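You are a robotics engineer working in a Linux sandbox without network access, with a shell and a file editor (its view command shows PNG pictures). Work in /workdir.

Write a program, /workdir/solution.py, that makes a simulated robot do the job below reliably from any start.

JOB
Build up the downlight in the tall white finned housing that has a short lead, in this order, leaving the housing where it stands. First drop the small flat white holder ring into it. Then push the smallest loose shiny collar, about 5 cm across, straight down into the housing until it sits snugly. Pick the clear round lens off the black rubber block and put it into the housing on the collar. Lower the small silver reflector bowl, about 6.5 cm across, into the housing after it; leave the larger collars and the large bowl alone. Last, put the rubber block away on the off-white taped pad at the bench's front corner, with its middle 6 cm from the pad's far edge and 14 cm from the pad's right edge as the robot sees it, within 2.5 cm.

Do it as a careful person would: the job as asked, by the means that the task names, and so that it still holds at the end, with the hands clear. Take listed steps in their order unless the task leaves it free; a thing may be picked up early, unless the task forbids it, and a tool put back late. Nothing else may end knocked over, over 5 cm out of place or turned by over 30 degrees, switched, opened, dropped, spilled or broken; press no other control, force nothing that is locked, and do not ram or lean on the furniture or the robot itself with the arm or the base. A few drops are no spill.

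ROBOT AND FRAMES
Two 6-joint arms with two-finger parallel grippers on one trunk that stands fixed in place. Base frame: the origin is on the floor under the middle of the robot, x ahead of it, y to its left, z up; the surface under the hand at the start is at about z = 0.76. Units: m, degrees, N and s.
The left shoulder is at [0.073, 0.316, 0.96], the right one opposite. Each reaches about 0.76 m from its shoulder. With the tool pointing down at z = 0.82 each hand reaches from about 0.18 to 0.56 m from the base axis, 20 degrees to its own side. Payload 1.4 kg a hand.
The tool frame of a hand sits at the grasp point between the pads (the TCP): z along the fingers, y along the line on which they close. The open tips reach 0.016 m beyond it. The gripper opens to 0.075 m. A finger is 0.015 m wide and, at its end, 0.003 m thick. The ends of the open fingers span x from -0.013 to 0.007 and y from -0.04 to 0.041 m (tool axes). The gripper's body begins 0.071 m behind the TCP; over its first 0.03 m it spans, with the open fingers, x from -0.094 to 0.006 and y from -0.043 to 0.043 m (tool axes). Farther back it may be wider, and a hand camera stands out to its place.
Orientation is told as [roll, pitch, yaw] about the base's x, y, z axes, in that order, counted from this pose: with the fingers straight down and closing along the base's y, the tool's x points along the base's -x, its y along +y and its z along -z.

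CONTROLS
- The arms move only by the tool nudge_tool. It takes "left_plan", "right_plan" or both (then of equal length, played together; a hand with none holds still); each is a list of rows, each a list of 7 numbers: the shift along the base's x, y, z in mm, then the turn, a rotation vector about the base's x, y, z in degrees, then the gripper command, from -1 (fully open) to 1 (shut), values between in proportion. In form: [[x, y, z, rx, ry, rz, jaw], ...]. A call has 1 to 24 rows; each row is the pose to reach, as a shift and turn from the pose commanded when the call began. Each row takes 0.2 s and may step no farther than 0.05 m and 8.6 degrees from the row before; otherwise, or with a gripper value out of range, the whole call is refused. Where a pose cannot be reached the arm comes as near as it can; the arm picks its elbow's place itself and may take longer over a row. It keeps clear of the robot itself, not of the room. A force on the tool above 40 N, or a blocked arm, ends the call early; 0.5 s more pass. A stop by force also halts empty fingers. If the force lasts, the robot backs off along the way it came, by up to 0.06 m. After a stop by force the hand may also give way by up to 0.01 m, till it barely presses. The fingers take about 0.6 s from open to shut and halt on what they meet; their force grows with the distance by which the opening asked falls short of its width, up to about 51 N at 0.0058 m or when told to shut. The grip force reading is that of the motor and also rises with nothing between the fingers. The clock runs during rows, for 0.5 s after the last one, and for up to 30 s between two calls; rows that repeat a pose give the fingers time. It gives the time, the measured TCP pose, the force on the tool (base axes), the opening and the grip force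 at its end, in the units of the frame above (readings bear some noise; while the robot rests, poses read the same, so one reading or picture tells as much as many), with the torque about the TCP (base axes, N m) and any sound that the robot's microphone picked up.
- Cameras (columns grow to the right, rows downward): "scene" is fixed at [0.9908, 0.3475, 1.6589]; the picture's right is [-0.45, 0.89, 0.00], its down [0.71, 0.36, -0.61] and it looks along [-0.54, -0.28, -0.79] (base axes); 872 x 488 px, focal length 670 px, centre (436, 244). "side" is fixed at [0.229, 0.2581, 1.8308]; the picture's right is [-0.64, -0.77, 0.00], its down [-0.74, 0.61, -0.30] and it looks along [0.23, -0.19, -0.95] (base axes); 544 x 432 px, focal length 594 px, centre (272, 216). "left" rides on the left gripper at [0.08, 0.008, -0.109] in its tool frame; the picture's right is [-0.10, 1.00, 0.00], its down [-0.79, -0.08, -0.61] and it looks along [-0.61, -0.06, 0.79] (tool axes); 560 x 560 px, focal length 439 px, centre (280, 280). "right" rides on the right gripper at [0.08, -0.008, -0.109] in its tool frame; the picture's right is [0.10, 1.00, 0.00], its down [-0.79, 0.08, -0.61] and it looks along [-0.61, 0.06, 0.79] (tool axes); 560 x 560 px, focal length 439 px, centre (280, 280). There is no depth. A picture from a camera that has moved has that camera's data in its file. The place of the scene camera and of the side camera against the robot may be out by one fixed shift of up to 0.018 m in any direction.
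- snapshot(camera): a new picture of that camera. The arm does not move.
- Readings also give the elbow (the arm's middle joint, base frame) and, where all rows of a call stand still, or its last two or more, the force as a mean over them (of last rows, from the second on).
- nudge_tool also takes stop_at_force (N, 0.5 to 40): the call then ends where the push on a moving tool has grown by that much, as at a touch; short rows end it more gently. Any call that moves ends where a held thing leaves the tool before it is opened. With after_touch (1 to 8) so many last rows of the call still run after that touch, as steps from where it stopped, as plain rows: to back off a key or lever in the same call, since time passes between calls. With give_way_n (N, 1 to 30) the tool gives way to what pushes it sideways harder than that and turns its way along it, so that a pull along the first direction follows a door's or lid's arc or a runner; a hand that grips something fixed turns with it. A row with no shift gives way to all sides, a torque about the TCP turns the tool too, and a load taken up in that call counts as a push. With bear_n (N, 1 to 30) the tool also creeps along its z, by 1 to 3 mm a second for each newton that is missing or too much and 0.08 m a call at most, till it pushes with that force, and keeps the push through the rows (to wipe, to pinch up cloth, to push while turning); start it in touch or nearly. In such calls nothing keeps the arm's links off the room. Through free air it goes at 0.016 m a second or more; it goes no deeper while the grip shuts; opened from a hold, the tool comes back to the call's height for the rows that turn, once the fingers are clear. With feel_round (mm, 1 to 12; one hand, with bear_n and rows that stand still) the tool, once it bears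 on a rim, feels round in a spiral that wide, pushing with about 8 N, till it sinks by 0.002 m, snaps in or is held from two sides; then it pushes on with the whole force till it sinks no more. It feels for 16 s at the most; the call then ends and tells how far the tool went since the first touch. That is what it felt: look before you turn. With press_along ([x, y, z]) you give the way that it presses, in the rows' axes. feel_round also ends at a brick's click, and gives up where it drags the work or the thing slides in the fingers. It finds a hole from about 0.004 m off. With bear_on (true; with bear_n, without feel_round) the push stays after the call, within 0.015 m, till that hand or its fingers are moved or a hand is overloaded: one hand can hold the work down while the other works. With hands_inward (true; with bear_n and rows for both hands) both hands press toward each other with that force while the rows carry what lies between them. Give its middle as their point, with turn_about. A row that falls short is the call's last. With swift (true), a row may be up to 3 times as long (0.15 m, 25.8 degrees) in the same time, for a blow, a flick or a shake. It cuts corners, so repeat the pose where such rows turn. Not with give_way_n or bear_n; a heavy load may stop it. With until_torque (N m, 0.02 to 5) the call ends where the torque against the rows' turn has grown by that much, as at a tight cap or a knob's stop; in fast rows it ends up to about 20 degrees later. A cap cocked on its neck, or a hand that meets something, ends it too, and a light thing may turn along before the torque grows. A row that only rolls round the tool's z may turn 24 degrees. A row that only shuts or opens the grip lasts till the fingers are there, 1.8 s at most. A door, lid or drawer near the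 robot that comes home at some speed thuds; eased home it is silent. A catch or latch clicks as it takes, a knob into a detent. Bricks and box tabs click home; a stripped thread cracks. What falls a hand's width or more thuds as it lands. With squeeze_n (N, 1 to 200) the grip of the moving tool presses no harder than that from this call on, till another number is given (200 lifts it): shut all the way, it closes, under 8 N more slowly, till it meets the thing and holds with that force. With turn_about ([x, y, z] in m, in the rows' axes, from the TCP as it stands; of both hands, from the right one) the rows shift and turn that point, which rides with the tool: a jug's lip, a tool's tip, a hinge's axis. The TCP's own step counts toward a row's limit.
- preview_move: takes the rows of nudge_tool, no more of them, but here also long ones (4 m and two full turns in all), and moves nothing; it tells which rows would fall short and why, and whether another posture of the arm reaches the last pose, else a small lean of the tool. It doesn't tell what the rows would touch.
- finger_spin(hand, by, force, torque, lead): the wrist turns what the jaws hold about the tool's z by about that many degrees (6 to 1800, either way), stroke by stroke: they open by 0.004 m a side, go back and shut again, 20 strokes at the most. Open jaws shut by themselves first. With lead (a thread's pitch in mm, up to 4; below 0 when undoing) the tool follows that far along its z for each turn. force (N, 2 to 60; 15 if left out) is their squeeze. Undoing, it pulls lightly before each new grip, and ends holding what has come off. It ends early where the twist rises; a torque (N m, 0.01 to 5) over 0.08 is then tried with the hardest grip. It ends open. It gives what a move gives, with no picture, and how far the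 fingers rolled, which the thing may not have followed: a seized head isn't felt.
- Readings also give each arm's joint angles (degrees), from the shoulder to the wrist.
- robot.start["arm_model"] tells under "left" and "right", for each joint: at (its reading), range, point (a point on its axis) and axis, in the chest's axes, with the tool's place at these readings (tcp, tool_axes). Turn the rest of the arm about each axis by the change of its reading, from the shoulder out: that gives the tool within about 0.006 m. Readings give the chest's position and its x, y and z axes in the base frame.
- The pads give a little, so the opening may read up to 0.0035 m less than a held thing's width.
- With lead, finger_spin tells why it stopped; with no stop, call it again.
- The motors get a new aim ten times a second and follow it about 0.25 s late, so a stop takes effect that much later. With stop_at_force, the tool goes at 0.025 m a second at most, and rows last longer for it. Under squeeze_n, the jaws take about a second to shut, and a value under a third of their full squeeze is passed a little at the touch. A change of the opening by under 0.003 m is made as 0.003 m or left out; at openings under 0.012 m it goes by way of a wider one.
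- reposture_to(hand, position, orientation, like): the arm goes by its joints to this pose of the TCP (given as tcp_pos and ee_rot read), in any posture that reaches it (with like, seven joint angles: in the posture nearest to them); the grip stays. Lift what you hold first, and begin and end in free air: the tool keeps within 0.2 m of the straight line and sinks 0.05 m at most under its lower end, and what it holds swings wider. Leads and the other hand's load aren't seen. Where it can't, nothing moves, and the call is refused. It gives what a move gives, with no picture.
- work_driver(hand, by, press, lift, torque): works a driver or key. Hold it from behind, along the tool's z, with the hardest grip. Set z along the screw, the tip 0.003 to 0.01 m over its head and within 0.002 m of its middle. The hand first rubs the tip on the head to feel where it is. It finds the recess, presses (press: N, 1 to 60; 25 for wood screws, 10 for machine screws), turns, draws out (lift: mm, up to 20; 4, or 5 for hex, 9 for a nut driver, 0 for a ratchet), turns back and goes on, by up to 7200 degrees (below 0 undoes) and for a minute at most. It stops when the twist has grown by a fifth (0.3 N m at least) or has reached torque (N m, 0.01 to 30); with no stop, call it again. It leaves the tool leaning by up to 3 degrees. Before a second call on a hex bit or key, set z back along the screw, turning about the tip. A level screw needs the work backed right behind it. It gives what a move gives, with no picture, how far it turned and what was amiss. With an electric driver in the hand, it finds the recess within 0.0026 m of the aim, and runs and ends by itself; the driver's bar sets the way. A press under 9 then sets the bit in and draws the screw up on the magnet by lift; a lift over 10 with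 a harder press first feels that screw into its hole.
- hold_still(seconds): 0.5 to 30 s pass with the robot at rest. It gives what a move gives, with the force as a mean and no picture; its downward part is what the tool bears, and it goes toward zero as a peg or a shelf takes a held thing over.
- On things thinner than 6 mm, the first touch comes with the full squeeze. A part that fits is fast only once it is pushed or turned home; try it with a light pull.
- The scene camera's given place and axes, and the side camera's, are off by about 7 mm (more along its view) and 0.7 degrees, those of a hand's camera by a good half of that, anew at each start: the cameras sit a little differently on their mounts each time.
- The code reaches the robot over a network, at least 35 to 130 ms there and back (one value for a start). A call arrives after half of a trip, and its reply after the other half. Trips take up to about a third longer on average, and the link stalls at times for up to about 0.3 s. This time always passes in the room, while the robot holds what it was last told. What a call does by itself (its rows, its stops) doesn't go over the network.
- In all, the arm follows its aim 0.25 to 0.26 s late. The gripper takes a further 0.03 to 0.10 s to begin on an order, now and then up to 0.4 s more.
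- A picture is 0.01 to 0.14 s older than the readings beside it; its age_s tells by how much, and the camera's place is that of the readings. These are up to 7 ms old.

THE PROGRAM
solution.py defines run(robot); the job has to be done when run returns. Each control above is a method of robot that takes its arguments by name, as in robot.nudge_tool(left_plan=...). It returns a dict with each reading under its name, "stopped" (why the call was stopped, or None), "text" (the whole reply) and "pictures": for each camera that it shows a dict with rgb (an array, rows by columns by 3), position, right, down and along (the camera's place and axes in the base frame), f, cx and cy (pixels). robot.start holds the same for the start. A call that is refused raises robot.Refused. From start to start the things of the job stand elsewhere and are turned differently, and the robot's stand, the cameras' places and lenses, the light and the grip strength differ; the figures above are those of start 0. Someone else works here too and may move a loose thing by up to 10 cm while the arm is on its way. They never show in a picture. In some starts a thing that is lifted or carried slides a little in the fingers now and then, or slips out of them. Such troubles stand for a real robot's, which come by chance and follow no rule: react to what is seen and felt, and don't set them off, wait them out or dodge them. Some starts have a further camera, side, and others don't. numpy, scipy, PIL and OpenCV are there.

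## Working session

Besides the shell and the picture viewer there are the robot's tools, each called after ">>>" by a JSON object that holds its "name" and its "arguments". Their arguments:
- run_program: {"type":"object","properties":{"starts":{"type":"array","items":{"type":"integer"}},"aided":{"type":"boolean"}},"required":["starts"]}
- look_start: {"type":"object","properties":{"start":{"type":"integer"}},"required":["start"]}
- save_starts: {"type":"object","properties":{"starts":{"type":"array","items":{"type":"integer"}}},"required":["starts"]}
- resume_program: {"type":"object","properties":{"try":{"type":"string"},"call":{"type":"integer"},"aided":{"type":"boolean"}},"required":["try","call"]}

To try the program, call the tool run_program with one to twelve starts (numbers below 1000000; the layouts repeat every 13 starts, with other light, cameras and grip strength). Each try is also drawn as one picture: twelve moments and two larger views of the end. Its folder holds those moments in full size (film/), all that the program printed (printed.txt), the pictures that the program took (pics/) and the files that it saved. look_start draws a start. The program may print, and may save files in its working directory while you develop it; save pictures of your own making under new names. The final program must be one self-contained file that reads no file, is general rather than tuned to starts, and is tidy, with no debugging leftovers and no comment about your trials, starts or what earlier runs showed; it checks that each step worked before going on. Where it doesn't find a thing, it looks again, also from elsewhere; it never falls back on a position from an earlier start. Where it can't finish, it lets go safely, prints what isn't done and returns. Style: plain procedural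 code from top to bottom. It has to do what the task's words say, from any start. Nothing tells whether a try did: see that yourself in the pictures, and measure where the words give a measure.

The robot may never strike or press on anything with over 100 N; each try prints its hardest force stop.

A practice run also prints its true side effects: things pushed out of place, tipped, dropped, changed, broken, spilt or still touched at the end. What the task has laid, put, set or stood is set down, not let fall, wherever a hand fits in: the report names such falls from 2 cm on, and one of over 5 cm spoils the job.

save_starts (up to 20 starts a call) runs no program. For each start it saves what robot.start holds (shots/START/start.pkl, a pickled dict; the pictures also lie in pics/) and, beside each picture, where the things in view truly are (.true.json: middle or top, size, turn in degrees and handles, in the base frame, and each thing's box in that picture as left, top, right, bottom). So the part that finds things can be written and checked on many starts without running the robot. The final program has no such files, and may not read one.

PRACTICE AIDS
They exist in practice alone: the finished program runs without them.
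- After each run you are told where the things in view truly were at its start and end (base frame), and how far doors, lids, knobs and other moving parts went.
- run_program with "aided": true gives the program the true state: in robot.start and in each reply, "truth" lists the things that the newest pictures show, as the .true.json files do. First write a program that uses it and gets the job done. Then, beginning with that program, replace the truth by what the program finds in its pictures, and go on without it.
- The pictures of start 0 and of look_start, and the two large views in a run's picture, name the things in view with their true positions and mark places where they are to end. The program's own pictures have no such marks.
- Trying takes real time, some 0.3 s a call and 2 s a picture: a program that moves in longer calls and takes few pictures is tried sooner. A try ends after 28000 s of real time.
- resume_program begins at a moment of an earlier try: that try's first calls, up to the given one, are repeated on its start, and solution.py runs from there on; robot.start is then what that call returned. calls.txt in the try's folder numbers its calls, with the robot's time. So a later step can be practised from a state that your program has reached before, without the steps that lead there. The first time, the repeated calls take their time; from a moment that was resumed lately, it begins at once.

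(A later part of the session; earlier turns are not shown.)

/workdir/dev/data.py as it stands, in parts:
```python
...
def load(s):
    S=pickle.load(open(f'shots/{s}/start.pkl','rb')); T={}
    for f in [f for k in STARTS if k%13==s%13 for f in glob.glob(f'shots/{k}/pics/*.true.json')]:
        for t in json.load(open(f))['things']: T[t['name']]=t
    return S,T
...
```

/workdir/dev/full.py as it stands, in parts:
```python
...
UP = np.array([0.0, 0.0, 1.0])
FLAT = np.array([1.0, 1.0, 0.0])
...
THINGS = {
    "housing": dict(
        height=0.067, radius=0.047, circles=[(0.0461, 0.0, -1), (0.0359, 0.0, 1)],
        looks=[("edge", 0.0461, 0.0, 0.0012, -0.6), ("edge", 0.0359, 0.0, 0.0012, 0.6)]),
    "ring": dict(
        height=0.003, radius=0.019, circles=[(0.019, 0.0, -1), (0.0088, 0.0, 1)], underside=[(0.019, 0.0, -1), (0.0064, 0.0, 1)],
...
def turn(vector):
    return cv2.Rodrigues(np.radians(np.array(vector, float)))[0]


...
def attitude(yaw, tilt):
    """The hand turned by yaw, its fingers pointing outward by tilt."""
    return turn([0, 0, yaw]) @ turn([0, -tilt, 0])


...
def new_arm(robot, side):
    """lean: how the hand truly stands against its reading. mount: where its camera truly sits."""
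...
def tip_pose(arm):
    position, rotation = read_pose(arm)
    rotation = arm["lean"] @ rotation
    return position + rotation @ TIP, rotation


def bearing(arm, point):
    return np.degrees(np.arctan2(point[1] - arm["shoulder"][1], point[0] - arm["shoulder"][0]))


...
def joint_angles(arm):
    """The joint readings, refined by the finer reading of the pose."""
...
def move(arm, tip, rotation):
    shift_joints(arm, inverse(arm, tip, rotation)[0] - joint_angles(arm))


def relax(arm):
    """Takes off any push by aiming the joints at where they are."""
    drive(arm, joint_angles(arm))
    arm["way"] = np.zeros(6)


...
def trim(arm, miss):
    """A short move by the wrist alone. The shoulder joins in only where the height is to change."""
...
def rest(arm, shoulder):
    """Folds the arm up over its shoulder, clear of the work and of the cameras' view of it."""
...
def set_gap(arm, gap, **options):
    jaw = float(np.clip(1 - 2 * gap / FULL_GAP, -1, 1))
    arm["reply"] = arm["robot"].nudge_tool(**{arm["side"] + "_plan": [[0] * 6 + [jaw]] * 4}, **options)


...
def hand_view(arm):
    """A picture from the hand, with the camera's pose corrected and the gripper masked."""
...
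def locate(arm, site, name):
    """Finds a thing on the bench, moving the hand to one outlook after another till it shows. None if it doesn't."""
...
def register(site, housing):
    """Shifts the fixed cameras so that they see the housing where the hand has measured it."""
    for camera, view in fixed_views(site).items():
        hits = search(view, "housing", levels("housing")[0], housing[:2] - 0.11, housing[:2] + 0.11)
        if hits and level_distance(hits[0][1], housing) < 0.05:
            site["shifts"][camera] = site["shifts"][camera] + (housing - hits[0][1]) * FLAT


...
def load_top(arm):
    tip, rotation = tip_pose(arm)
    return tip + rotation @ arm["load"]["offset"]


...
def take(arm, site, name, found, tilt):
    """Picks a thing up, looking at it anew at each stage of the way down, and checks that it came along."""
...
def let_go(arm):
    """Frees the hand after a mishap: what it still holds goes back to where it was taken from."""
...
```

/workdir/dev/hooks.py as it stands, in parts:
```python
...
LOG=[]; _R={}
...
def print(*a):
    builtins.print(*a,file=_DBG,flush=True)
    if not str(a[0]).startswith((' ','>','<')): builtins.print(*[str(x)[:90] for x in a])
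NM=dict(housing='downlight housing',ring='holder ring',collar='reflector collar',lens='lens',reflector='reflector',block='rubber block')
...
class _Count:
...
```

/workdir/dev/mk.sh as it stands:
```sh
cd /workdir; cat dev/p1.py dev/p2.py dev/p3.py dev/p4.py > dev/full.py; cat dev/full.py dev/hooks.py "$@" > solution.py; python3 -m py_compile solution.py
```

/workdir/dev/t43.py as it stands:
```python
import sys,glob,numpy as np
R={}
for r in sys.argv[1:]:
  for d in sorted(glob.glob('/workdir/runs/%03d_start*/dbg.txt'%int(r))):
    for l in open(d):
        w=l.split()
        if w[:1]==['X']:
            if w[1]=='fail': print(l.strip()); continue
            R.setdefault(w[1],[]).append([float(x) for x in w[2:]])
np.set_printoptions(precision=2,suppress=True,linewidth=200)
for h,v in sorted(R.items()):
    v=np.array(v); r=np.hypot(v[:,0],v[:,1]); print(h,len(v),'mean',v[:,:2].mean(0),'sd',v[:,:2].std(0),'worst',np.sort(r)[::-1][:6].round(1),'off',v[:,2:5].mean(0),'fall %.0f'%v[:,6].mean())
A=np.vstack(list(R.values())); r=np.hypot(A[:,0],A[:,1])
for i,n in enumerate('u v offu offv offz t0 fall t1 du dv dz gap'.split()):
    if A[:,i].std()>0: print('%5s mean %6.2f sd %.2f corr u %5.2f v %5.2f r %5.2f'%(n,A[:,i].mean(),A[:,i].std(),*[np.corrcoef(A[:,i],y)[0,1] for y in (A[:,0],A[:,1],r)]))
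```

>>> {"name": "run_program", "arguments": {"starts": [172,185,198,211], "aided": true}}

```text
start 172: the program ran to its end; ended at 740 s after 859 calls; force stops 0; side effects: none; picture: runs/086_start172/film.png
truly, at the start (base frame, m): holder ring middle [0.587, 0.343, 0.762], turned 147.0 degrees; downlight housing middle [0.467, 0.103, 0.794], turned -89.0 degrees; reflector collar middle [0.36, 0.04, 0.774], turned -90.0 degrees; first housing mouth top [0.467, 0.103, 0.775], turned -81.0 degrees; reflector middle [0.38, 0.24, 0.776], turned -90.0 degrees; rubber block middle [0.34, 0.14, 0.772], turned -90.0 degrees; taped work pad top [0.334, -0.182, 0.762], turned -90.0 degrees; right driver bit middle [0.325, -0.305, 0.917], turned to -0.0 degrees (shut 0.0, open 360.0); tape roll middle [0.449, -0.368, 0.786], turned -90.0 degrees; right torque collar middle [0.325, -0.305, 0.971], turned to 60.0 degrees (shut 0.0, open 200.0); right start lever middle [0.338, -0.326, 1.057], turned to -0.0 degrees (shut 0.0, open 4.0); LED test bulb middle [0.367, -0.501, 0.69], turned 0.0 degrees; electric screwdriver middle [0.326, -0.305, 1.085], turned -60.0 degrees; rail light plug middle [0.504, -0.511, 0.701], turned 180.0 degrees; tissue paper middle [0.264, -0.215, 0.762], its own corners [[0.224, -0.196, 0.762], [0.245, -0.255, 0.762], [0.303, -0.233, 0.762], [0.282, -0.175, 0.762]], 100% lying open; test lamp switch middle [0.56, -0.519, 0.703], turned to -11.0 degrees (shut -11.0, open 11.0)
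truly, at the end (base frame, m): holder ring middle [0.587, 0.343, 0.762], turned 147.0 degrees; downlight housing middle [0.467, 0.103, 0.794], turned -89.0 degrees; reflector collar middle [0.552, 0.232, 0.774], turned -56.0 degrees; first housing mouth top [0.467, 0.103, 0.775], turned -81.0 degrees; reflector middle [0.38, 0.24, 0.776], turned -90.0 degrees; rubber block middle [0.34, 0.14, 0.772], turned -90.0 degrees; taped work pad top [0.334, -0.182, 0.762], turned -90.0 degrees; right driver bit middle [0.325, -0.305, 0.917], turned to -0.0 degrees (shut 0.0, open 360.0); tape roll middle [0.449, -0.368, 0.786], turned -90.0 degrees; right torque collar middle [0.325, -0.305, 0.971], turned to 60.0 degrees (shut 0.0, open 200.0); right start lever middle [0.338, -0.326, 1.057], turned to -0.0 degrees (shut 0.0, open 4.0); lead connector middle [0.382, 0.12, 0.763], turned -119.0 degrees; LED test bulb middle [0.367, -0.501, 0.69], turned 0.0 degrees; electric screwdriver middle [0.326, -0.305, 1.085], turned -60.0 degrees; rail light plug middle [0.504, -0.511, 0.701], turned 180.0 degrees; tissue paper middle [0.264, -0.215, 0.762], its own corners [[0.224, -0.196, 0.762], [0.245, -0.255, 0.762], [0.303, -0.233, 0.762], [0.282, -0.175, 0.762]], 100% lying open
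truly, parts that move: right driver bit turns from 0 (shut) to 360 (open) degrees: -0 at the start, -0 to -0 on the way, -0 at the end; right torque collar turns from 0 (shut) to 200 (open) degrees: 60 at the start, 60 to 60 on the way, 60 at the end; right start lever turns from 0 (shut) to 4 (open) degrees: -0 at the start, -0 to -0 on the way, -0 at the end; test lamp switch turns from -11 (shut) to 11 (open) degrees: -11 at the start, -11 to -11 on the way, -11 at the end

start 185: the program ran to its end; ended at 753 s after 840 calls; force stops 0; side effects: none; picture: runs/086_start185/film.png
truly, at the start (base frame, m): holder ring middle [0.587, 0.343, 0.762], turned 147.0 degrees; downlight housing middle [0.467, 0.103, 0.794], turned -89.0 degrees; reflector collar middle [0.36, 0.04, 0.774], turned -90.0 degrees; first housing mouth top [0.467, 0.103, 0.775], turned -81.0 degrees; lens middle [0.34, 0.14, 0.785], turned -90.0 degrees; reflector middle [0.38, 0.24, 0.776], turned -90.0 degrees; rubber block middle [0.34, 0.14, 0.772], turned -90.0 degrees; taped work pad top [0.334, -0.182, 0.762], turned -90.0 degrees; right torque collar middle [0.325, -0.305, 0.971], turned to 60.0 degrees (shut 0.0, open 200.0); electric screwdriver middle [0.326, -0.305, 1.085], turned -60.0 degrees; right driver bit middle [0.324, -0.305, 0.917], turned to -0.0 degrees (shut 0.0, open 360.0); right start lever middle [0.338, -0.326, 1.057], turned to -0.0 degrees (shut 0.0, open 4.0); tissue paper middle [0.264, -0.215, 0.762], its own corners [[0.224, -0.196, 0.762], [0.245, -0.255, 0.762], [0.303, -0.233, 0.762], [0.282, -0.175, 0.762]], 100% lying open; tissue paper middle [0.31, 0.356, 0.762], its own corners [[0.301, 0.353, 0.764], [0.306,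 0.347, 0.76], [0.319, 0.358, 0.76], [0.313, 0.365, 0.76]], 100% lying open; lead connector middle [0.382, 0.12, 0.763], turned -119.0 degrees; downlight lead middle [0.418, 0.104, 0.764]
truly, at the end (base frame, m): holder ring middle [0.587, 0.343, 0.762], turned 147.0 degrees; downlight housing middle [0.467, 0.103, 0.794], turned -89.0 degrees; reflector collar middle [0.554, 0.233, 0.774], turned -55.0 degrees; first housing mouth top [0.467, 0.103, 0.775], turned -81.0 degrees; lens middle [0.34, 0.14, 0.785], turned -90.0 degrees; reflector middle [0.38, 0.24, 0.776], turned -90.0 degrees; rubber block middle [0.34, 0.14, 0.772], turned -90.0 degrees; taped work pad top [0.334, -0.182, 0.762], turned -90.0 degrees; downlight lead middle [0.418, 0.104, 0.764]; electric screwdriver middle [0.326, -0.305, 1.085], turned -60.0 degrees; lead connector middle [0.382, 0.12, 0.763], turned -119.0 degrees; right start lever middle [0.338, -0.326, 1.057], turned to -0.0 degrees (shut 0.0, open 4.0); right torque collar middle [0.325, -0.305, 0.971], turned to 60.0 degrees (shut 0.0, open 200.0); right driver bit middle [0.324, -0.305, 0.917], turned to -0.0 degrees (shut 0.0, open 360.0); tissue paper middle [0.31, 0.356, 0.762], its own corners [[0.301, 0.353, 0.764], [0.306, 0.347, 0.76], [0.319, 0.358, 0.76], [0.313, 0.365, 0.76]], 100% lying open; screw bag middle [0.623, -0.062, 0.783]
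truly, parts that move: right torque collar turns from 0 (shut) to 200 (open) degrees: 60 at the start, 60 to 60 on the way, 60 at the end; right driver bit turns from 0 (shut) to 360 (open) degrees: -0 at the start, -0 to -0 on the way, -0 at the end; right start lever turns from 0 (shut) to 4 (open) degrees: -0 at the start, -0 to -0 on the way, -0 at the end

start 198: the program ran to its end; ended at 783 s after 839 calls; force stops 0; side effects: none; picture: runs/086_start198/film.png
truly, at the start (base frame, m): holder ring middle [0.587, 0.343, 0.762], turned 147.0 degrees; downlight housing middle [0.467, 0.103, 0.794], turned -89.0 degrees; reflector collar middle [0.36, 0.04, 0.774], turned -90.0 degrees; first housing mouth top [0.467, 0.103, 0.775], turned -81.0 degrees; reflector middle [0.38, 0.24, 0.776], turned -90.0 degrees; rubber block middle [0.34, 0.14, 0.772], turned -90.0 degrees; taped work pad top [0.334, -0.182, 0.762], turned -90.0 degrees; right driver bit middle [0.325, -0.305, 0.917], turned to -0.0 degrees (shut 0.0, open 360.0); tape roll middle [0.449, -0.368, 0.786], turned -90.0 degrees; right torque collar middle [0.325, -0.305, 0.971], turned to 60.0 degrees (shut 0.0, open 200.0); right start lever middle [0.338, -0.326, 1.057], turned to -0.0 degrees (shut 0.0, open 4.0); LED test bulb middle [0.367, -0.501, 0.69], turned 0.0 degrees; electric screwdriver middle [0.326, -0.305, 1.085], turned -60.0 degrees; rail light plug middle [0.504, -0.511, 0.701], turned 180.0 degrees; tissue paper middle [0.264, -0.215, 0.762], its own corners [[0.224, -0.196, 0.762], [0.245, -0.255, 0.762], [0.303, -0.233, 0.762], [0.282, -0.175, 0.762]], 100% lying open; test lamp switch middle [0.56, -0.519, 0.703], turned to -11.0 degrees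 (shut -11.0, open 11.0)
truly, at the end (base frame, m): holder ring middle [0.587, 0.343, 0.762], turned 147.0 degrees; downlight housing middle [0.467, 0.103, 0.794], turned -89.0 degrees; reflector collar middle [0.552, 0.234, 0.774], turned -64.0 degrees; reflector middle [0.38, 0.24, 0.776], turned -90.0 degrees; taped work pad top [0.334, -0.182, 0.762], turned -90.0 degrees; right driver bit middle [0.325, -0.305, 0.917], turned to -0.0 degrees (shut 0.0, open 360.0); tape roll middle [0.449, -0.368, 0.786], turned -90.0 degrees; right torque collar middle [0.325, -0.305, 0.971], turned to 60.0 degrees (shut 0.0, open 200.0); right start lever middle [0.338, -0.326, 1.057], turned to -0.0 degrees (shut 0.0, open 4.0); LED test bulb middle [0.367, -0.501, 0.69], turned 0.0 degrees; electric screwdriver middle [0.326, -0.305, 1.085], turned -60.0 degrees; rail light plug middle [0.504, -0.511, 0.701], turned 180.0 degrees; tissue paper middle [0.264, -0.215, 0.762], its own corners [[0.224, -0.196, 0.762], [0.245, -0.255, 0.762], [0.303, -0.233, 0.762], [0.282, -0.175, 0.762]], 100% lying open; tissue paper middle [0.31, 0.356, 0.762], its own corners [[0.301, 0.353, 0.764], [0.306, 0.347, 0.76], [0.319, 0.359, 0.76], [0.313, 0.365, 0.76]], 100% lying open; test lamp switch middle [0.56, -0.519, 0.703], turned to -11.0 degrees (shut -11.0, open 11.0); small downlight housing middle [0.491, -0.169, 0.783], turned -90.0 degrees
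truly, parts that move: right driver bit turns from 0 (shut) to 360 (open) degrees: -0 at the start, -0 to -0 on the way, -0 at the end; right torque collar turns from 0 (shut) to 200 (open) degrees: 60 at the start, 60 to 60 on the way, 60 at the end; right start lever turns from 0 (shut) to 4 (open) degrees: -0 at the start, -0 to -0 on the way, -0 at the end; test lamp switch turns from -11 (shut) to 11 (open) degrees: -11 at the start, -11 to -11 on the way, -11 at the end

start 211: the program ran to its end; ended at 716 s after 832 calls; force stops 0; side effects: none; picture: runs/086_start211/film.png
truly, at the start (base frame, m): holder ring middle [0.587, 0.343, 0.762], turned 147.0 degrees; downlight housing middle [0.467, 0.103, 0.794], turned -89.0 degrees; reflector collar middle [0.36, 0.04, 0.774], turned -90.0 degrees; first housing mouth top [0.467, 0.103, 0.775], turned -81.0 degrees; lens middle [0.34, 0.14, 0.785], turned -90.0 degrees; reflector middle [0.38, 0.24, 0.776], turned -90.0 degrees; rubber block middle [0.34, 0.14, 0.772], turned -90.0 degrees; taped work pad top [0.334, -0.182, 0.762], turned -90.0 degrees; right torque collar middle [0.325, -0.305, 0.971], turned to 60.0 degrees (shut 0.0, open 200.0); electric screwdriver middle [0.326, -0.305, 1.085], turned -60.0 degrees; right driver bit middle [0.324, -0.305, 0.917], turned to -0.0 degrees (shut 0.0, open 360.0); right start lever middle [0.338, -0.326, 1.057], turned to -0.0 degrees (shut 0.0, open 4.0); tissue paper middle [0.264, -0.215, 0.762], its own corners [[0.224, -0.196, 0.762], [0.245, -0.255, 0.762], [0.303, -0.233, 0.762], [0.282, -0.175, 0.762]], 100% lying open; tissue paper middle [0.31, 0.356, 0.762], its own corners [[0.301, 0.353, 0.764], [0.306,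 0.347, 0.76], [0.319, 0.358, 0.76], [0.313, 0.365, 0.76]], 100% lying open; lead connector middle [0.382, 0.12, 0.763], turned -119.0 degrees; downlight lead middle [0.418, 0.104, 0.764]
truly, at the end (base frame, m): holder ring middle [0.587, 0.343, 0.762], turned 147.0 degrees; downlight housing middle [0.467, 0.103, 0.794], turned -89.0 degrees; reflector collar middle [0.549, 0.233, 0.774], turned -53.0 degrees; first housing mouth top [0.467, 0.103, 0.775], turned -81.0 degrees; lens middle [0.34, 0.14, 0.785], turned -90.0 degrees; reflector middle [0.38, 0.24, 0.776], turned -90.0 degrees; rubber block middle [0.34, 0.14, 0.772], turned -90.0 degrees; taped work pad top [0.334, -0.182, 0.762], turned -90.0 degrees; downlight lead middle [0.418, 0.104, 0.764]; electric screwdriver middle [0.326, -0.305, 1.085], turned -60.0 degrees; lead connector middle [0.382, 0.12, 0.763], turned -119.0 degrees; right start lever middle [0.338, -0.326, 1.057], turned to -0.0 degrees (shut 0.0, open 4.0); right torque collar middle [0.325, -0.305, 0.971], turned to 60.0 degrees (shut 0.0, open 200.0); right driver bit middle [0.324, -0.305, 0.917], turned to -0.0 degrees (shut 0.0, open 360.0); tissue paper middle [0.31, 0.356, 0.762], its own corners [[0.301, 0.353, 0.764], [0.306, 0.347, 0.76], [0.319, 0.358, 0.76], [0.313, 0.365, 0.76]], 100% lying open; screw bag middle [0.622, -0.061, 0.784]
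truly, parts that move: right torque collar turns from 0 (shut) to 200 (open) degrees: 60 at the start, 60 to 60 on the way, 60 at the end; right driver bit turns from 0 (shut) to 360 (open) degrees: -0 at the start, -0 to -0 on the way, -0 at the end; right start lever turns from 0 (shut) to 4 (open) degrees: -0 at the start, -0 to -0 on the way, -0 at the end
```

```bash
cd /workdir; cp dev/final_v11.py solution.py; python3 dev/t43.py 86
```

```text
ti23_h16_ah-3 16 mean [0.06 0.01] sd [1.33 0.72] worst [5.  2.  1.4 1.4 1.4 1. ] off [ 3.29 -0.16 19.53] fall 17
ti23_h16_ah0 16 mean [-1.29 -0.25] sd [1.84 0.87] worst [5.1 5.1 4.1 3.6 2.  2. ] off [ 1.17 -0.07 21.14] fall 16
ti23_h16_ah3 16 mean [0.04 0.19] sd [0.56 0.51] worst [1.4 1.4 1.4 1.  1.  1. ] off [-2.61 -0.05 20.36] fall 17
ti23_h33_ah-3 16 mean [-1.35 -0.39] sd [2.75 1.17] worst [9.3 8.1 2.2 2.  2.  1.4] off [ 3.04 -0.09 20.31] fall 31
ti23_h33_ah0 16 mean [-0.46  0.18] sd [2.7  0.49] worst [10.   3.   2.2  1.4  1.4  1. ] off [ 0.54  0.06 20.71] fall 32
ti23_h33_ah3 16 mean [-1.07 -0.53] sd [2.75 0.9 ] worst [7.1 7.1 6.4 2.  2.  1.4] off [-2.25 -0.1  20.96] fall 32
ti33_h16_ah-3 16 mean [-0.06 -0.01] sd [1.2  0.49] worst [4.1 2.  1.4 1.  1.  1. ] off [-1.04 -0.17 19.61] fall 17
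ti33_h16_ah0 16 mean [-0.69 -0.03] sd [1.56 0.78] worst [5.  4.1 2.  2.  1.4 1. ] off [-4.83 -0.19 18.94] fall 16
ti33_h16_ah3 16 mean [-0.09  0.29] sd [0.86 0.4 ] worst [2.2 1.4 1.4 1.  1.  1. ] off [-7.21  0.01 19.63] fall 17
ti33_h33_ah-3 16 mean [0.06 0.01] sd [1.43 0.36] worst [3.2 2.2 2.2 2.2 2.  2. ] off [-0.56 -0.07 19.73] fall 31
ti33_h33_ah0 16 mean [-0.24  0.28] sd [2.06 1.09] worst [8.5 2.2 2.  1.4 1.  1. ] off [-3.52  0.03 19.68] fall 31
ti33_h33_ah3 16 mean [-1.8   0.13] sd [2.64 1.7 ] worst [8.5 7.1 6.4 4.  3.  2.2] off [-7.18 -0.38 19.39] fall 31
    u mean  -0.57 sd 2.05 corr u  1.00 v  0.08 r -0.83
    v mean  -0.01 sd 0.91 corr u  0.08 v  1.00 r -0.03
 offu mean  -1.76 sd 3.71 corr u  0.07 v -0.13 r -0.12
 offv mean  -0.10 sd 0.39 corr u  0.03 v  0.05 r -0.05
 offz mean  20.00 sd 1.42 corr u -0.02 v -0.07 r -0.09
   t0 mean   0.71 sd 0.65 corr u -0.17 v -0.04 r  0.33
 fall mean  24.06 sd 7.44 corr u -0.08 v -0.03 r  0.16
   du mean  -0.02 sd 0.27 corr u  0.01 v  0.11 r -0.05
   dv mean   0.00 sd 0.21 corr u -0.05 v  0.13 r  0.05
   dz mean  -0.03 sd 0.18 corr u  0.02 v  0.10 r  0.01
  gap mean  50.55 sd 0.29 corr u  0.06 v  0.02 r -0.14
```

```bash
cd /workdir; cat runs/086_start*/dbg.txt | grep '  X' | awk '{if ($3*$3+$4*$4>12) print}' | cut -c5- | head -24; cat runs/08[56]_start*/dbg.txt | grep '  X' | grep -v fail | awk '{n[$8]++; if ($3*$3+$4*$4>12) k[$8]++} END {for (t in n) print "t0",t,n[t],k[t]}'
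sed -e 's/^COMBOS=.*/COMBOS=[dict(tilt=28,h=33,lean=l,side=s) for l,s in ((-6,0),(-3,0),(-1.5,0),(1.5,0),(3,0),(6,0),(0,3),(0,-3))]; N=48; HOME=[0.55,0.23]/' dev/x44.py > dev/x45.py; sh dev/mk.sh dev/x45.py
```

```text
ti23_h16_ah0 -3.8 -1.6 2.0 0.2 21.1 1.0 16.0 0.0 -0.7 -0.0 -0.8 50.7
ti23_h16_ah0 -4.8 -1.7 -0.5 0.1 20.9 1.0 16.0 0.0 -0.0 0.2 0.0 50.3
ti23_h33_ah3 -6.8 -1.9 -2.5 0.4 20.6 1.0 30.0 0.0 -0.4 -0.2 -0.1 50.3
ti33_h16_ah0 -3.8 -1.6 -4.2 -0.2 18.7 1.0 17.0 0.0 -0.0 0.1 0.0 50.3
ti33_h33_ah3 -6.8 5.1 -8.1 0.2 20.2 1.0 31.0 0.0 0.0 0.0 0.0 50.3
ti23_h33_ah-3 -8.7 -3.2 1.2 -0.0 18.8 2.0 29.0 0.0 -0.1 0.1 0.0 50.3
ti33_h16_ah-3 -3.8 -1.6 -1.2 0.1 20.3 1.0 16.0 0.0 0.0 0.0 0.0 50.3
ti33_h33_ah3 -5.5 3.3 -7.3 -0.1 19.2 1.0 30.0 0.0 0.0 -0.1 0.1 50.7
ti23_h16_ah0 -3.2 1.6 -0.2 -0.2 20.7 1.0 16.0 0.0 -0.2 0.4 0.1 50.7
ti23_h33_ah3 -5.7 -2.8 -2.6 0.6 20.6 1.0 30.0 0.0 -0.1 -0.0 -0.0 50.7
ti23_h16_ah0 -4.8 -1.7 0.8 0.0 20.6 1.0 17.0 0.0 0.1 -0.1 0.0 50.4
ti23_h33_ah-3 -7.8 -2.2 1.1 -1.1 19.8 1.0 31.0 0.0 0.1 0.0 0.0 50.5
ti33_h16_ah0 -4.4 2.4 -6.3 -0.4 19.2 1.0 18.0 0.0 -0.0 0.2 -0.1 50.6
ti23_h16_ah-3 -4.4 2.4 1.5 0.2 18.2 1.0 19.0 0.0 0.0 -0.2 0.0 50.5
ti33_h33_ah3 -4.0 -0.6 -8.1 -0.2 16.7 1.0 33.0 0.0 -0.0 0.2 0.0 50.5
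ti33_h33_ah0 -7.6 3.9 -4.8 -0.6 18.4 1.0 31.0 0.0 0.6 0.6 0.3 50.5
ti23_h33_ah3 -6.8 -2.0 -2.3 -0.3 20.1 1.0 32.0 0.0 -0.0 0.2 -0.1 50.3
ti33_h33_ah3 -6.8 -2.0 -11.1 -1.6 18.7 1.0 29.0 0.0 -0.1 -0.6 -0.0 50.3
ti23_h33_ah0 -10.0 -0.4 1.5 0.4 21.8 1.0 31.0 0.0 -0.1 -0.1 -0.1 50.7
t0 1.0 185 46
t0 4.0 2 
t0 2.0 8 1
t0 0.0 124 
t0 3.0 1 
```

>>> {"name": "run_program", "arguments": {"starts": [172,185,211], "aided": true}}

```text
start 172: the program ran to its end; ended at 712 s after 824 calls; force stops 0; side effects: none; picture: runs/087_start172/film.png
truly, at the start (base frame, m): holder ring middle [0.587, 0.343, 0.762], turned 147.0 degrees; downlight housing middle [0.467, 0.103, 0.794], turned -89.0 degrees; reflector collar middle [0.36, 0.04, 0.774], turned -90.0 degrees; first housing mouth top [0.467, 0.103, 0.775], turned -81.0 degrees; reflector middle [0.38, 0.24, 0.776], turned -90.0 degrees; rubber block middle [0.34, 0.14, 0.772], turned -90.0 degrees; taped work pad top [0.334, -0.182, 0.762], turned -90.0 degrees; right driver bit middle [0.325, -0.305, 0.917], turned to -0.0 degrees (shut 0.0, open 360.0); tape roll middle [0.449, -0.368, 0.786], turned -90.0 degrees; right torque collar middle [0.325, -0.305, 0.971], turned to 60.0 degrees (shut 0.0, open 200.0); right start lever middle [0.338, -0.326, 1.057], turned to -0.0 degrees (shut 0.0, open 4.0); LED test bulb middle [0.367, -0.501, 0.69], turned 0.0 degrees; electric screwdriver middle [0.326, -0.305, 1.085], turned -60.0 degrees; rail light plug middle [0.504, -0.511, 0.701], turned 180.0 degrees; tissue paper middle [0.264, -0.215, 0.762], its own corners [[0.224, -0.196, 0.762], [0.245, -0.255, 0.762], [0.303, -0.233, 0.762], [0.282, -0.175, 0.762]], 100% lying open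; test lamp switch middle [0.56, -0.519, 0.703], turned to -11.0 degrees (shut -11.0, open 11.0)
truly, at the end (base frame, m): holder ring middle [0.587, 0.343, 0.762], turned 147.0 degrees; downlight housing middle [0.467, 0.103, 0.794], turned -89.0 degrees; reflector collar middle [0.551, 0.232, 0.774], turned -55.0 degrees; first housing mouth top [0.467, 0.103, 0.775], turned -81.0 degrees; reflector middle [0.38, 0.24, 0.776], turned -90.0 degrees; rubber block middle [0.34, 0.14, 0.772], turned -90.0 degrees; taped work pad top [0.334, -0.182, 0.762], turned -90.0 degrees; right driver bit middle [0.325, -0.305, 0.917], turned to -0.0 degrees (shut 0.0, open 360.0); tape roll middle [0.449, -0.368, 0.786], turned -90.0 degrees; right torque collar middle [0.325, -0.305, 0.971], turned to 60.0 degrees (shut 0.0, open 200.0); right start lever middle [0.338, -0.326, 1.057], turned to -0.0 degrees (shut 0.0, open 4.0); lead connector middle [0.382, 0.12, 0.763], turned -119.0 degrees; LED test bulb middle [0.367, -0.501, 0.69], turned 0.0 degrees; electric screwdriver middle [0.326, -0.305, 1.085], turned -60.0 degrees; rail light plug middle [0.504, -0.511, 0.701], turned 180.0 degrees; tissue paper middle [0.264, -0.215, 0.762], its own corners [[0.224, -0.196, 0.762], [0.245, -0.255, 0.762], [0.303, -0.233, 0.762], [0.282, -0.175, 0.762]], 100% lying open
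truly, parts that move: right driver bit turns from 0 (shut) to 360 (open) degrees: -0 at the start, -0 to -0 on the way, -0 at the end; right torque collar turns from 0 (shut) to 200 (open) degrees: 60 at the start, 60 to 60 on the way, 60 at the end; right start lever turns from 0 (shut) to 4 (open) degrees: -0 at the start, -0 to -0 on the way, -0 at the end; test lamp switch turns from -11 (shut) to 11 (open) degrees: -11 at the start, -11 to -11 on the way, -11 at the end

start 185: the program ran to its end; ended at 737 s after 825 calls; force stops 0; side effects: none; picture: runs/087_start185/film.png
truly, at the start (base frame, m): holder ring middle [0.587, 0.343, 0.762], turned 147.0 degrees; downlight housing middle [0.467, 0.103, 0.794], turned -89.0 degrees; reflector collar middle [0.36, 0.04, 0.774], turned -90.0 degrees; first housing mouth top [0.467, 0.103, 0.775], turned -81.0 degrees; lens middle [0.34, 0.14, 0.785], turned -90.0 degrees; reflector middle [0.38, 0.24, 0.776], turned -90.0 degrees; rubber block middle [0.34, 0.14, 0.772], turned -90.0 degrees; taped work pad top [0.334, -0.182, 0.762], turned -90.0 degrees; right torque collar middle [0.325, -0.305, 0.971], turned to 60.0 degrees (shut 0.0, open 200.0); electric screwdriver middle [0.326, -0.305, 1.085], turned -60.0 degrees; right driver bit middle [0.324, -0.305, 0.917], turned to -0.0 degrees (shut 0.0, open 360.0); right start lever middle [0.338, -0.326, 1.057], turned to -0.0 degrees (shut 0.0, open 4.0); tissue paper middle [0.264, -0.215, 0.762], its own corners [[0.224, -0.196, 0.762], [0.245, -0.255, 0.762], [0.303, -0.233, 0.762], [0.282, -0.175, 0.762]], 100% lying open; tissue paper middle [0.31, 0.356, 0.762], its own corners [[0.301, 0.353, 0.764], [0.306,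 0.347, 0.76], [0.319, 0.358, 0.76], [0.313, 0.365, 0.76]], 100% lying open; lead connector middle [0.382, 0.12, 0.763], turned -119.0 degrees; downlight lead middle [0.418, 0.104, 0.764]
truly, at the end (base frame, m): holder ring middle [0.587, 0.343, 0.762], turned 147.0 degrees; downlight housing middle [0.467, 0.103, 0.794], turned -89.0 degrees; reflector collar middle [0.551, 0.231, 0.774], turned -50.0 degrees; first housing mouth top [0.467, 0.103, 0.775], turned -81.0 degrees; lens middle [0.34, 0.14, 0.785], turned -90.0 degrees; reflector middle [0.38, 0.24, 0.776], turned -90.0 degrees; rubber block middle [0.34, 0.14, 0.772], turned -90.0 degrees; taped work pad top [0.334, -0.182, 0.762], turned -90.0 degrees; downlight lead middle [0.418, 0.104, 0.764]; electric screwdriver middle [0.326, -0.305, 1.085], turned -60.0 degrees; lead connector middle [0.382, 0.12, 0.763], turned -119.0 degrees; right start lever middle [0.338, -0.326, 1.057], turned to -0.0 degrees (shut 0.0, open 4.0); right torque collar middle [0.325, -0.305, 0.971], turned to 60.0 degrees (shut 0.0, open 200.0); right driver bit middle [0.324, -0.305, 0.917], turned to -0.0 degrees (shut 0.0, open 360.0); tissue paper middle [0.31, 0.356, 0.762], its own corners [[0.301, 0.353, 0.764], [0.306, 0.347, 0.76], [0.319, 0.358, 0.76], [0.313, 0.365, 0.76]], 100% lying open; screw bag middle [0.623, -0.062, 0.783]
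truly, parts that move: right torque collar turns from 0 (shut) to 200 (open) degrees: 60 at the start, 60 to 60 on the way, 60 at the end; right driver bit turns from 0 (shut) to 360 (open) degrees: -0 at the start, -0 to -0 on the way, -0 at the end; right start lever turns from 0 (shut) to 4 (open) degrees: -0 at the start, -0 to -0 on the way, -0 at the end

start 211: the program ran to its end; ended at 702 s after 816 calls; force stops 0; side effects: none; picture: runs/087_start211/film.png
truly, at the start (base frame, m): holder ring middle [0.587, 0.343, 0.762], turned 147.0 degrees; downlight housing middle [0.467, 0.103, 0.794], turned -89.0 degrees; reflector collar middle [0.36, 0.04, 0.774], turned -90.0 degrees; first housing mouth top [0.467, 0.103, 0.775], turned -81.0 degrees; lens middle [0.34, 0.14, 0.785], turned -90.0 degrees; reflector middle [0.38, 0.24, 0.776], turned -90.0 degrees; rubber block middle [0.34, 0.14, 0.772], turned -90.0 degrees; taped work pad top [0.334, -0.182, 0.762], turned -90.0 degrees; right torque collar middle [0.325, -0.305, 0.971], turned to 60.0 degrees (shut 0.0, open 200.0); electric screwdriver middle [0.326, -0.305, 1.085], turned -60.0 degrees; right driver bit middle [0.324, -0.305, 0.917], turned to -0.0 degrees (shut 0.0, open 360.0); right start lever middle [0.338, -0.326, 1.057], turned to -0.0 degrees (shut 0.0, open 4.0); tissue paper middle [0.264, -0.215, 0.762], its own corners [[0.224, -0.196, 0.762], [0.245, -0.255, 0.762], [0.303, -0.233, 0.762], [0.282, -0.175, 0.762]], 100% lying open; tissue paper middle [0.31, 0.356, 0.762], its own corners [[0.301, 0.353, 0.764], [0.306, 0.347, 0.76], [0.319, 0.358, 0.76], [0.313, 0.365, 0.76]], 100% lying open; lead connector middle [0.382, 0.12, 0.763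], turned -119.0 degrees; downlight lead middle [0.418, 0.104, 0.764]
truly, at the end (base frame, m): holder ring middle [0.587, 0.343, 0.762], turned 147.0 degrees; downlight housing middle [0.467, 0.103, 0.794], turned -89.0 degrees; reflector collar middle [0.549, 0.231, 0.774], turned -58.0 degrees; first housing mouth top [0.467, 0.103, 0.775], turned -81.0 degrees; lens middle [0.34, 0.14, 0.785], turned -90.0 degrees; reflector middle [0.38, 0.24, 0.776], turned -90.0 degrees; rubber block middle [0.34, 0.14, 0.772], turned -90.0 degrees; taped work pad top [0.334, -0.182, 0.762], turned -90.0 degrees; downlight lead middle [0.418, 0.104, 0.764]; electric screwdriver middle [0.326, -0.305, 1.085], turned -60.0 degrees; lead connector middle [0.382, 0.12, 0.763], turned -119.0 degrees; right start lever middle [0.338, -0.326, 1.057], turned to -0.0 degrees (shut 0.0, open 4.0); right torque collar middle [0.325, -0.305, 0.971], turned to 60.0 degrees (shut 0.0, open 200.0); right driver bit middle [0.324, -0.305, 0.917], turned to -0.0 degrees (shut 0.0, open 360.0); tissue paper middle [0.31, 0.356, 0.762], its own corners [[0.301, 0.353, 0.764], [0.306, 0.347, 0.76], [0.319, 0.358, 0.76], [0.313, 0.365, 0.76]], 100% lying open; screw bag middle [0.622, -0.061, 0.784]
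truly, parts that move: right torque collar turns from 0 (shut) to 200 (open) degrees: 60 at the start, 60 to 60 on the way, 60 at the end; right driver bit turns from 0 (shut) to 360 (open) degrees: -0 at the start, -0 to -0 on the way, -0 at the end; right start lever turns from 0 (shut) to 4 (open) degrees: -0 at the start, -0 to -0 on the way, -0 at the end
```

```bash
cd /workdir; cp dev/final_v11.py solution.py; python3 dev/t43.py 87 | head -8; cat runs/087_start*/dbg.txt | grep '  X' | awk '{s[$2]=s[$2] sprintf(" %d,%d/t%d",$3+($3>0?.5:-.5),$4+($4>0?.5:-.5),$8)} END {for (k in s) print k,s[k]}' | sort
```

```text
X fail stopped (left hand): the held thing left the tool; the commanded pose is now the measured one
ti28_h33_le-1.5_si0 17 mean [ 1.35 -0.26] sd [3.33 1.46] worst [8.9 8.  7.2 6.4 2.  2. ] off [-1.18  0.06 20.69] fall 32
ti28_h33_le-3_si0 18 mean [ 0.18 -0.08] sd [1.68 0.88] worst [3.  3.  2.2 2.2 2.  2. ] off [-1.56 -0.04 20.91] fall 30
ti28_h33_le-6_si0 18 mean [ 0.01 -0.05] sd [1.42 1.68] worst [6. 5. 3. 3. 2. 1.] off [-2.59  0.06 20.66] fall 27
ti28_h33_le0_si-3 18 mean [0.19 0.36] sd [0.51 1.3 ] worst [3.  2.2 2.  2.  1.4 1.4] off [-0.67  1.02 20.91] fall 29
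ti28_h33_le0_si3 18 mean [ 0.48 -0.28] sd [1.   1.27] worst [4.3 3.6 2.  1.4 1.4 1.4] off [-0.89 -0.94 20.23] fall 31
ti28_h33_le1.5_si0 18 mean [-0.09  0.33] sd [1.89 0.43] worst [3.  3.  2.2 2.2 2.2 2.2] off [-0.29 -0.04 19.92] fall 31
ti28_h33_le3_si0 18 mean [0.22 0.42] sd [1.76 1.11] worst [4.3 4.2 3.6 3.  2.2 2.2] off [ 0.24 -0.17 20.47] fall 34
fail  0,0/t0
ti28_h33_le-1.5_si0  0,0/t1 7,3/t1 -1,0/t0 1,0/t1 -1,0/t1 -2,0/t1 0,0/t1 2,0/t1 8,-3/t1 9,-3/t1 0,1/t0 0,0/t0 -1,1/t1 -2,0/t1 6,-3/t1 -1,0/t0 0,0/t1
ti28_h33_le-3_si0  3,0/t2 -1,0/t2 -1,1/t2 -2,0/t3 1,-1/t2 0,0/t2 2,0/t2 -1,0/t2 1,0/t2 -2,0/t2 2,1/t2 0,-3/t2 2,-1/t2 -2,0/t2 2,0/t2 2,0/t2 -1,1/t2 -2,0/t2
ti28_h33_le-6_si0  -3,0/t4 2,0/t5 0,-1/t5 0,0/t5 0,0/t5 0,0/t3 0,0/t5 -1,0/t6 0,0/t5 0,0/t1 4,-2/t5 0,0/t5 -1,0/t5 -1,0/t5 0,0/t5 1,-3/t6 -1,6/t6 0,0/t5
ti28_h33_le0_si-3  0,2/t3 0,0/t3 0,-1/t3 0,1/t3 0,1/t4 0,2/t3 0,0/t3 -1,-2/t2 0,0/t3 1,-1/t3 0,1/t3 1,1/t3 1,1/t3 0,1/t3 0,-3/t3 1,1/t3 1,1/t3 0,1/t3
ti28_h33_le0_si3  1,0/t3 1,0/t2 0,-1/t3 0,-1/t3 3,2/t3 1,-1/t3 0,-1/t3 -1,-1/t3 -1,0/t3 -1,0/t3 1,0/t3 0,0/t3 0,-1/t3 0,-1/t3 0,-1/t4 1,-1/t3 3,3/t3 0,-2/t3
ti28_h33_le1.5_si0  1,0/t6 -1,0/t6 -2,0/t2 0,1/t2 -1,0/t2 -2,1/t2 -2,1/t2 -2,1/t2 -2,0/t2 2,0/t2 1,0/t2 2,0/t3 2,0/t2 3,0/t2 1,1/t3 3,1/t2 -2,0/t2 -2,1/t2
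ti28_h33_le3_si0  3,0/t3 1,1/t3 -3,3/t3 1,0/t2 2,-1/t4 2,-1/t3 0,0/t5 -1,0/t3 0,0/t3 -3,3/t3 1,0/t3 0,-1/t3 1,0/t3 0,0/t4 1,1/t3 2,-1/t4 -2,3/t3 0,0/t3
ti28_h33_le6_si0  0,0/t5 0,1/t6 0,-1/t6 1,-1/t6 2,0/t6 -2,0/t9 1,0/t6 0,1/t6 1,0/t6 -4,-6/t6 -4,-8/t7 -1,1/t6 -1,-1/t7 1,-1/t6 1,0/t6 1,0/t6 0,1/t6 1,-1/t5
```

```bash
cd /workdir; cat > dev/x46.py <<'E'

def _T(arm,n='collar'):
    t={x['name']:x for x in arm['reply']['truth']}.get(NM[n])
    if t is None: raise RuntimeError('no truth '+n)
    return np.array(t['centre'])*1e3,t.get('tilt'),t['foot_top_z'][0]*1e3
def _site(robot):
    left,right=new_arm(robot,'left'),new_arm(robot,'right'); left['inward'],right['inward']=-1,1
    return left,dict(robot=robot,left=left,right=right,places={},aside=np.zeros(3),loose=['housing','reflector','lens','collar'],hands={n:['left'] for n in THINGS},shifts={c:np.zeros(3) for c in ('scene','side') if c in robot.start['pictures']})
N=130
def run(robot):
    _R.update(calls=0,pics=0); robot=_Count(robot); rng=np.random.default_rng(int(abs(robot.start['left_tcp_pos'][0])*1e4)+int(robot.start['pictures']['scene']['rgb'].sum()%1000))
    arm,site=_site(robot)
    if tip_pose(site['right'])[0][1]>-0.25: rest(site['right'],joint_angles(site['right'])[0])
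    register(site,locate(arm,site,'housing')['top'])
    top=locate(arm,site,'collar')['top']; home=np.array([0.587,0.343,0]); first=True
    for k in range(N):
        LOG.clear()
        size,way=rng.uniform(0,5.5),rng.uniform(0,2*np.pi); lean,side=size*np.cos(way),size*np.sin(way)
        try:
            take(arm,site,'collar',dict(top=top),28)
            tip,R=tip_pose(arm); load=arm['load']
            if not first: home=load['origin']
            M=turn([0,0,bearing(arm,home)]).T
            if first: R=attitude(bearing(arm,home),28)
            R=turn(lean*M[1]+side*M[0])@R
            (travel if first else move)(arm,home*FLAT+(load['origin'][2]+0.034)*UP-R@load['offset'],R); relax(arm); first=False
            v=hand_view(arm); arm['reply']=robot.hold_still(seconds=0.5)
            for j in range(5):
                miss=(_T(arm,'ring')[0]-_T(arm)[0])*FLAT
                if np.linalg.norm(miss)<1.5: break
                if np.linalg.norm(miss)>8: move(arm,tip_pose(arm)[0]+miss/1e3,R); relax(arm)
                else: trim(arm,miss/1e3)
            a,t0,b0=_T(arm); r0=_T(arm,'ring')[0]; top=load_top(arm)*FLAT+load['origin'][2]*UP
            set_gap(arm,0.0552); arm['load']=None; b,t1,b1=_T(arm)
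            try: r1=_T(arm,'ring')[0]
            except RuntimeError: r1=r0*np.nan
            print('  X ok',*np.round(np.r_[lean,side,t0,b0-760,(M@(a-r0))[:2],(M@(b-a))[:2],t1,b1-760,(M@(r1-r0))[:2]],1))
            top=top+(b-a)*FLAT/1e3
        except RuntimeError as e:
            print('  X fail',e); let_go(arm); top=locate(arm,site,'collar')['top']; first=True
            robot.snapshot(camera='scene'); t=_R['T'].get(NM['ring']); home=np.array(t['centre']) if t else top
E
cat > dev/t46.py <<'E'
import sys,glob,numpy as np,collections
V=[];F=collections.Counter()
for r in sys.argv[1:]:
  for d in sorted(glob.glob('/workdir/runs/%03d_start*/dbg.txt'%int(r))):
    for l in open(d):
        w=l.split()
        if w[:2]==['X','ok']: V.append([float(x) for x in w[2:]])
        elif w[:1]==['X']: F[' '.join(w[2:8])]+=1
V=np.array(V); print(len(V),dict(F)); np.set_printoptions(precision=1,suppress=True,linewidth=200)
lean,side,t0,h,ru,rv,fu,fv,t1,b1=V.T[:10]; ride=t1>=2; rel=np.hypot(ru,rv); f=np.hypot(fu,fv)
for t in range(8):
    m=(t0==t)&(rel<1.6)
    if m.any(): print('t0',t,'n',m.sum(),'ride',ride[m].sum(),'rms %.1f'%np.sqrt((f[m]**2).mean()),'>3:',(f[m]>3).sum(),'h %.0f'%h[m].mean(),'| lateral n',(m&(abs(side)>abs(lean))).sum(),'ride',(ride&m&(abs(side)>abs(lean))).sum())
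print(V[ride][:40])
E
sh dev/mk.sh dev/x46.py
```

```text
(no output)
```

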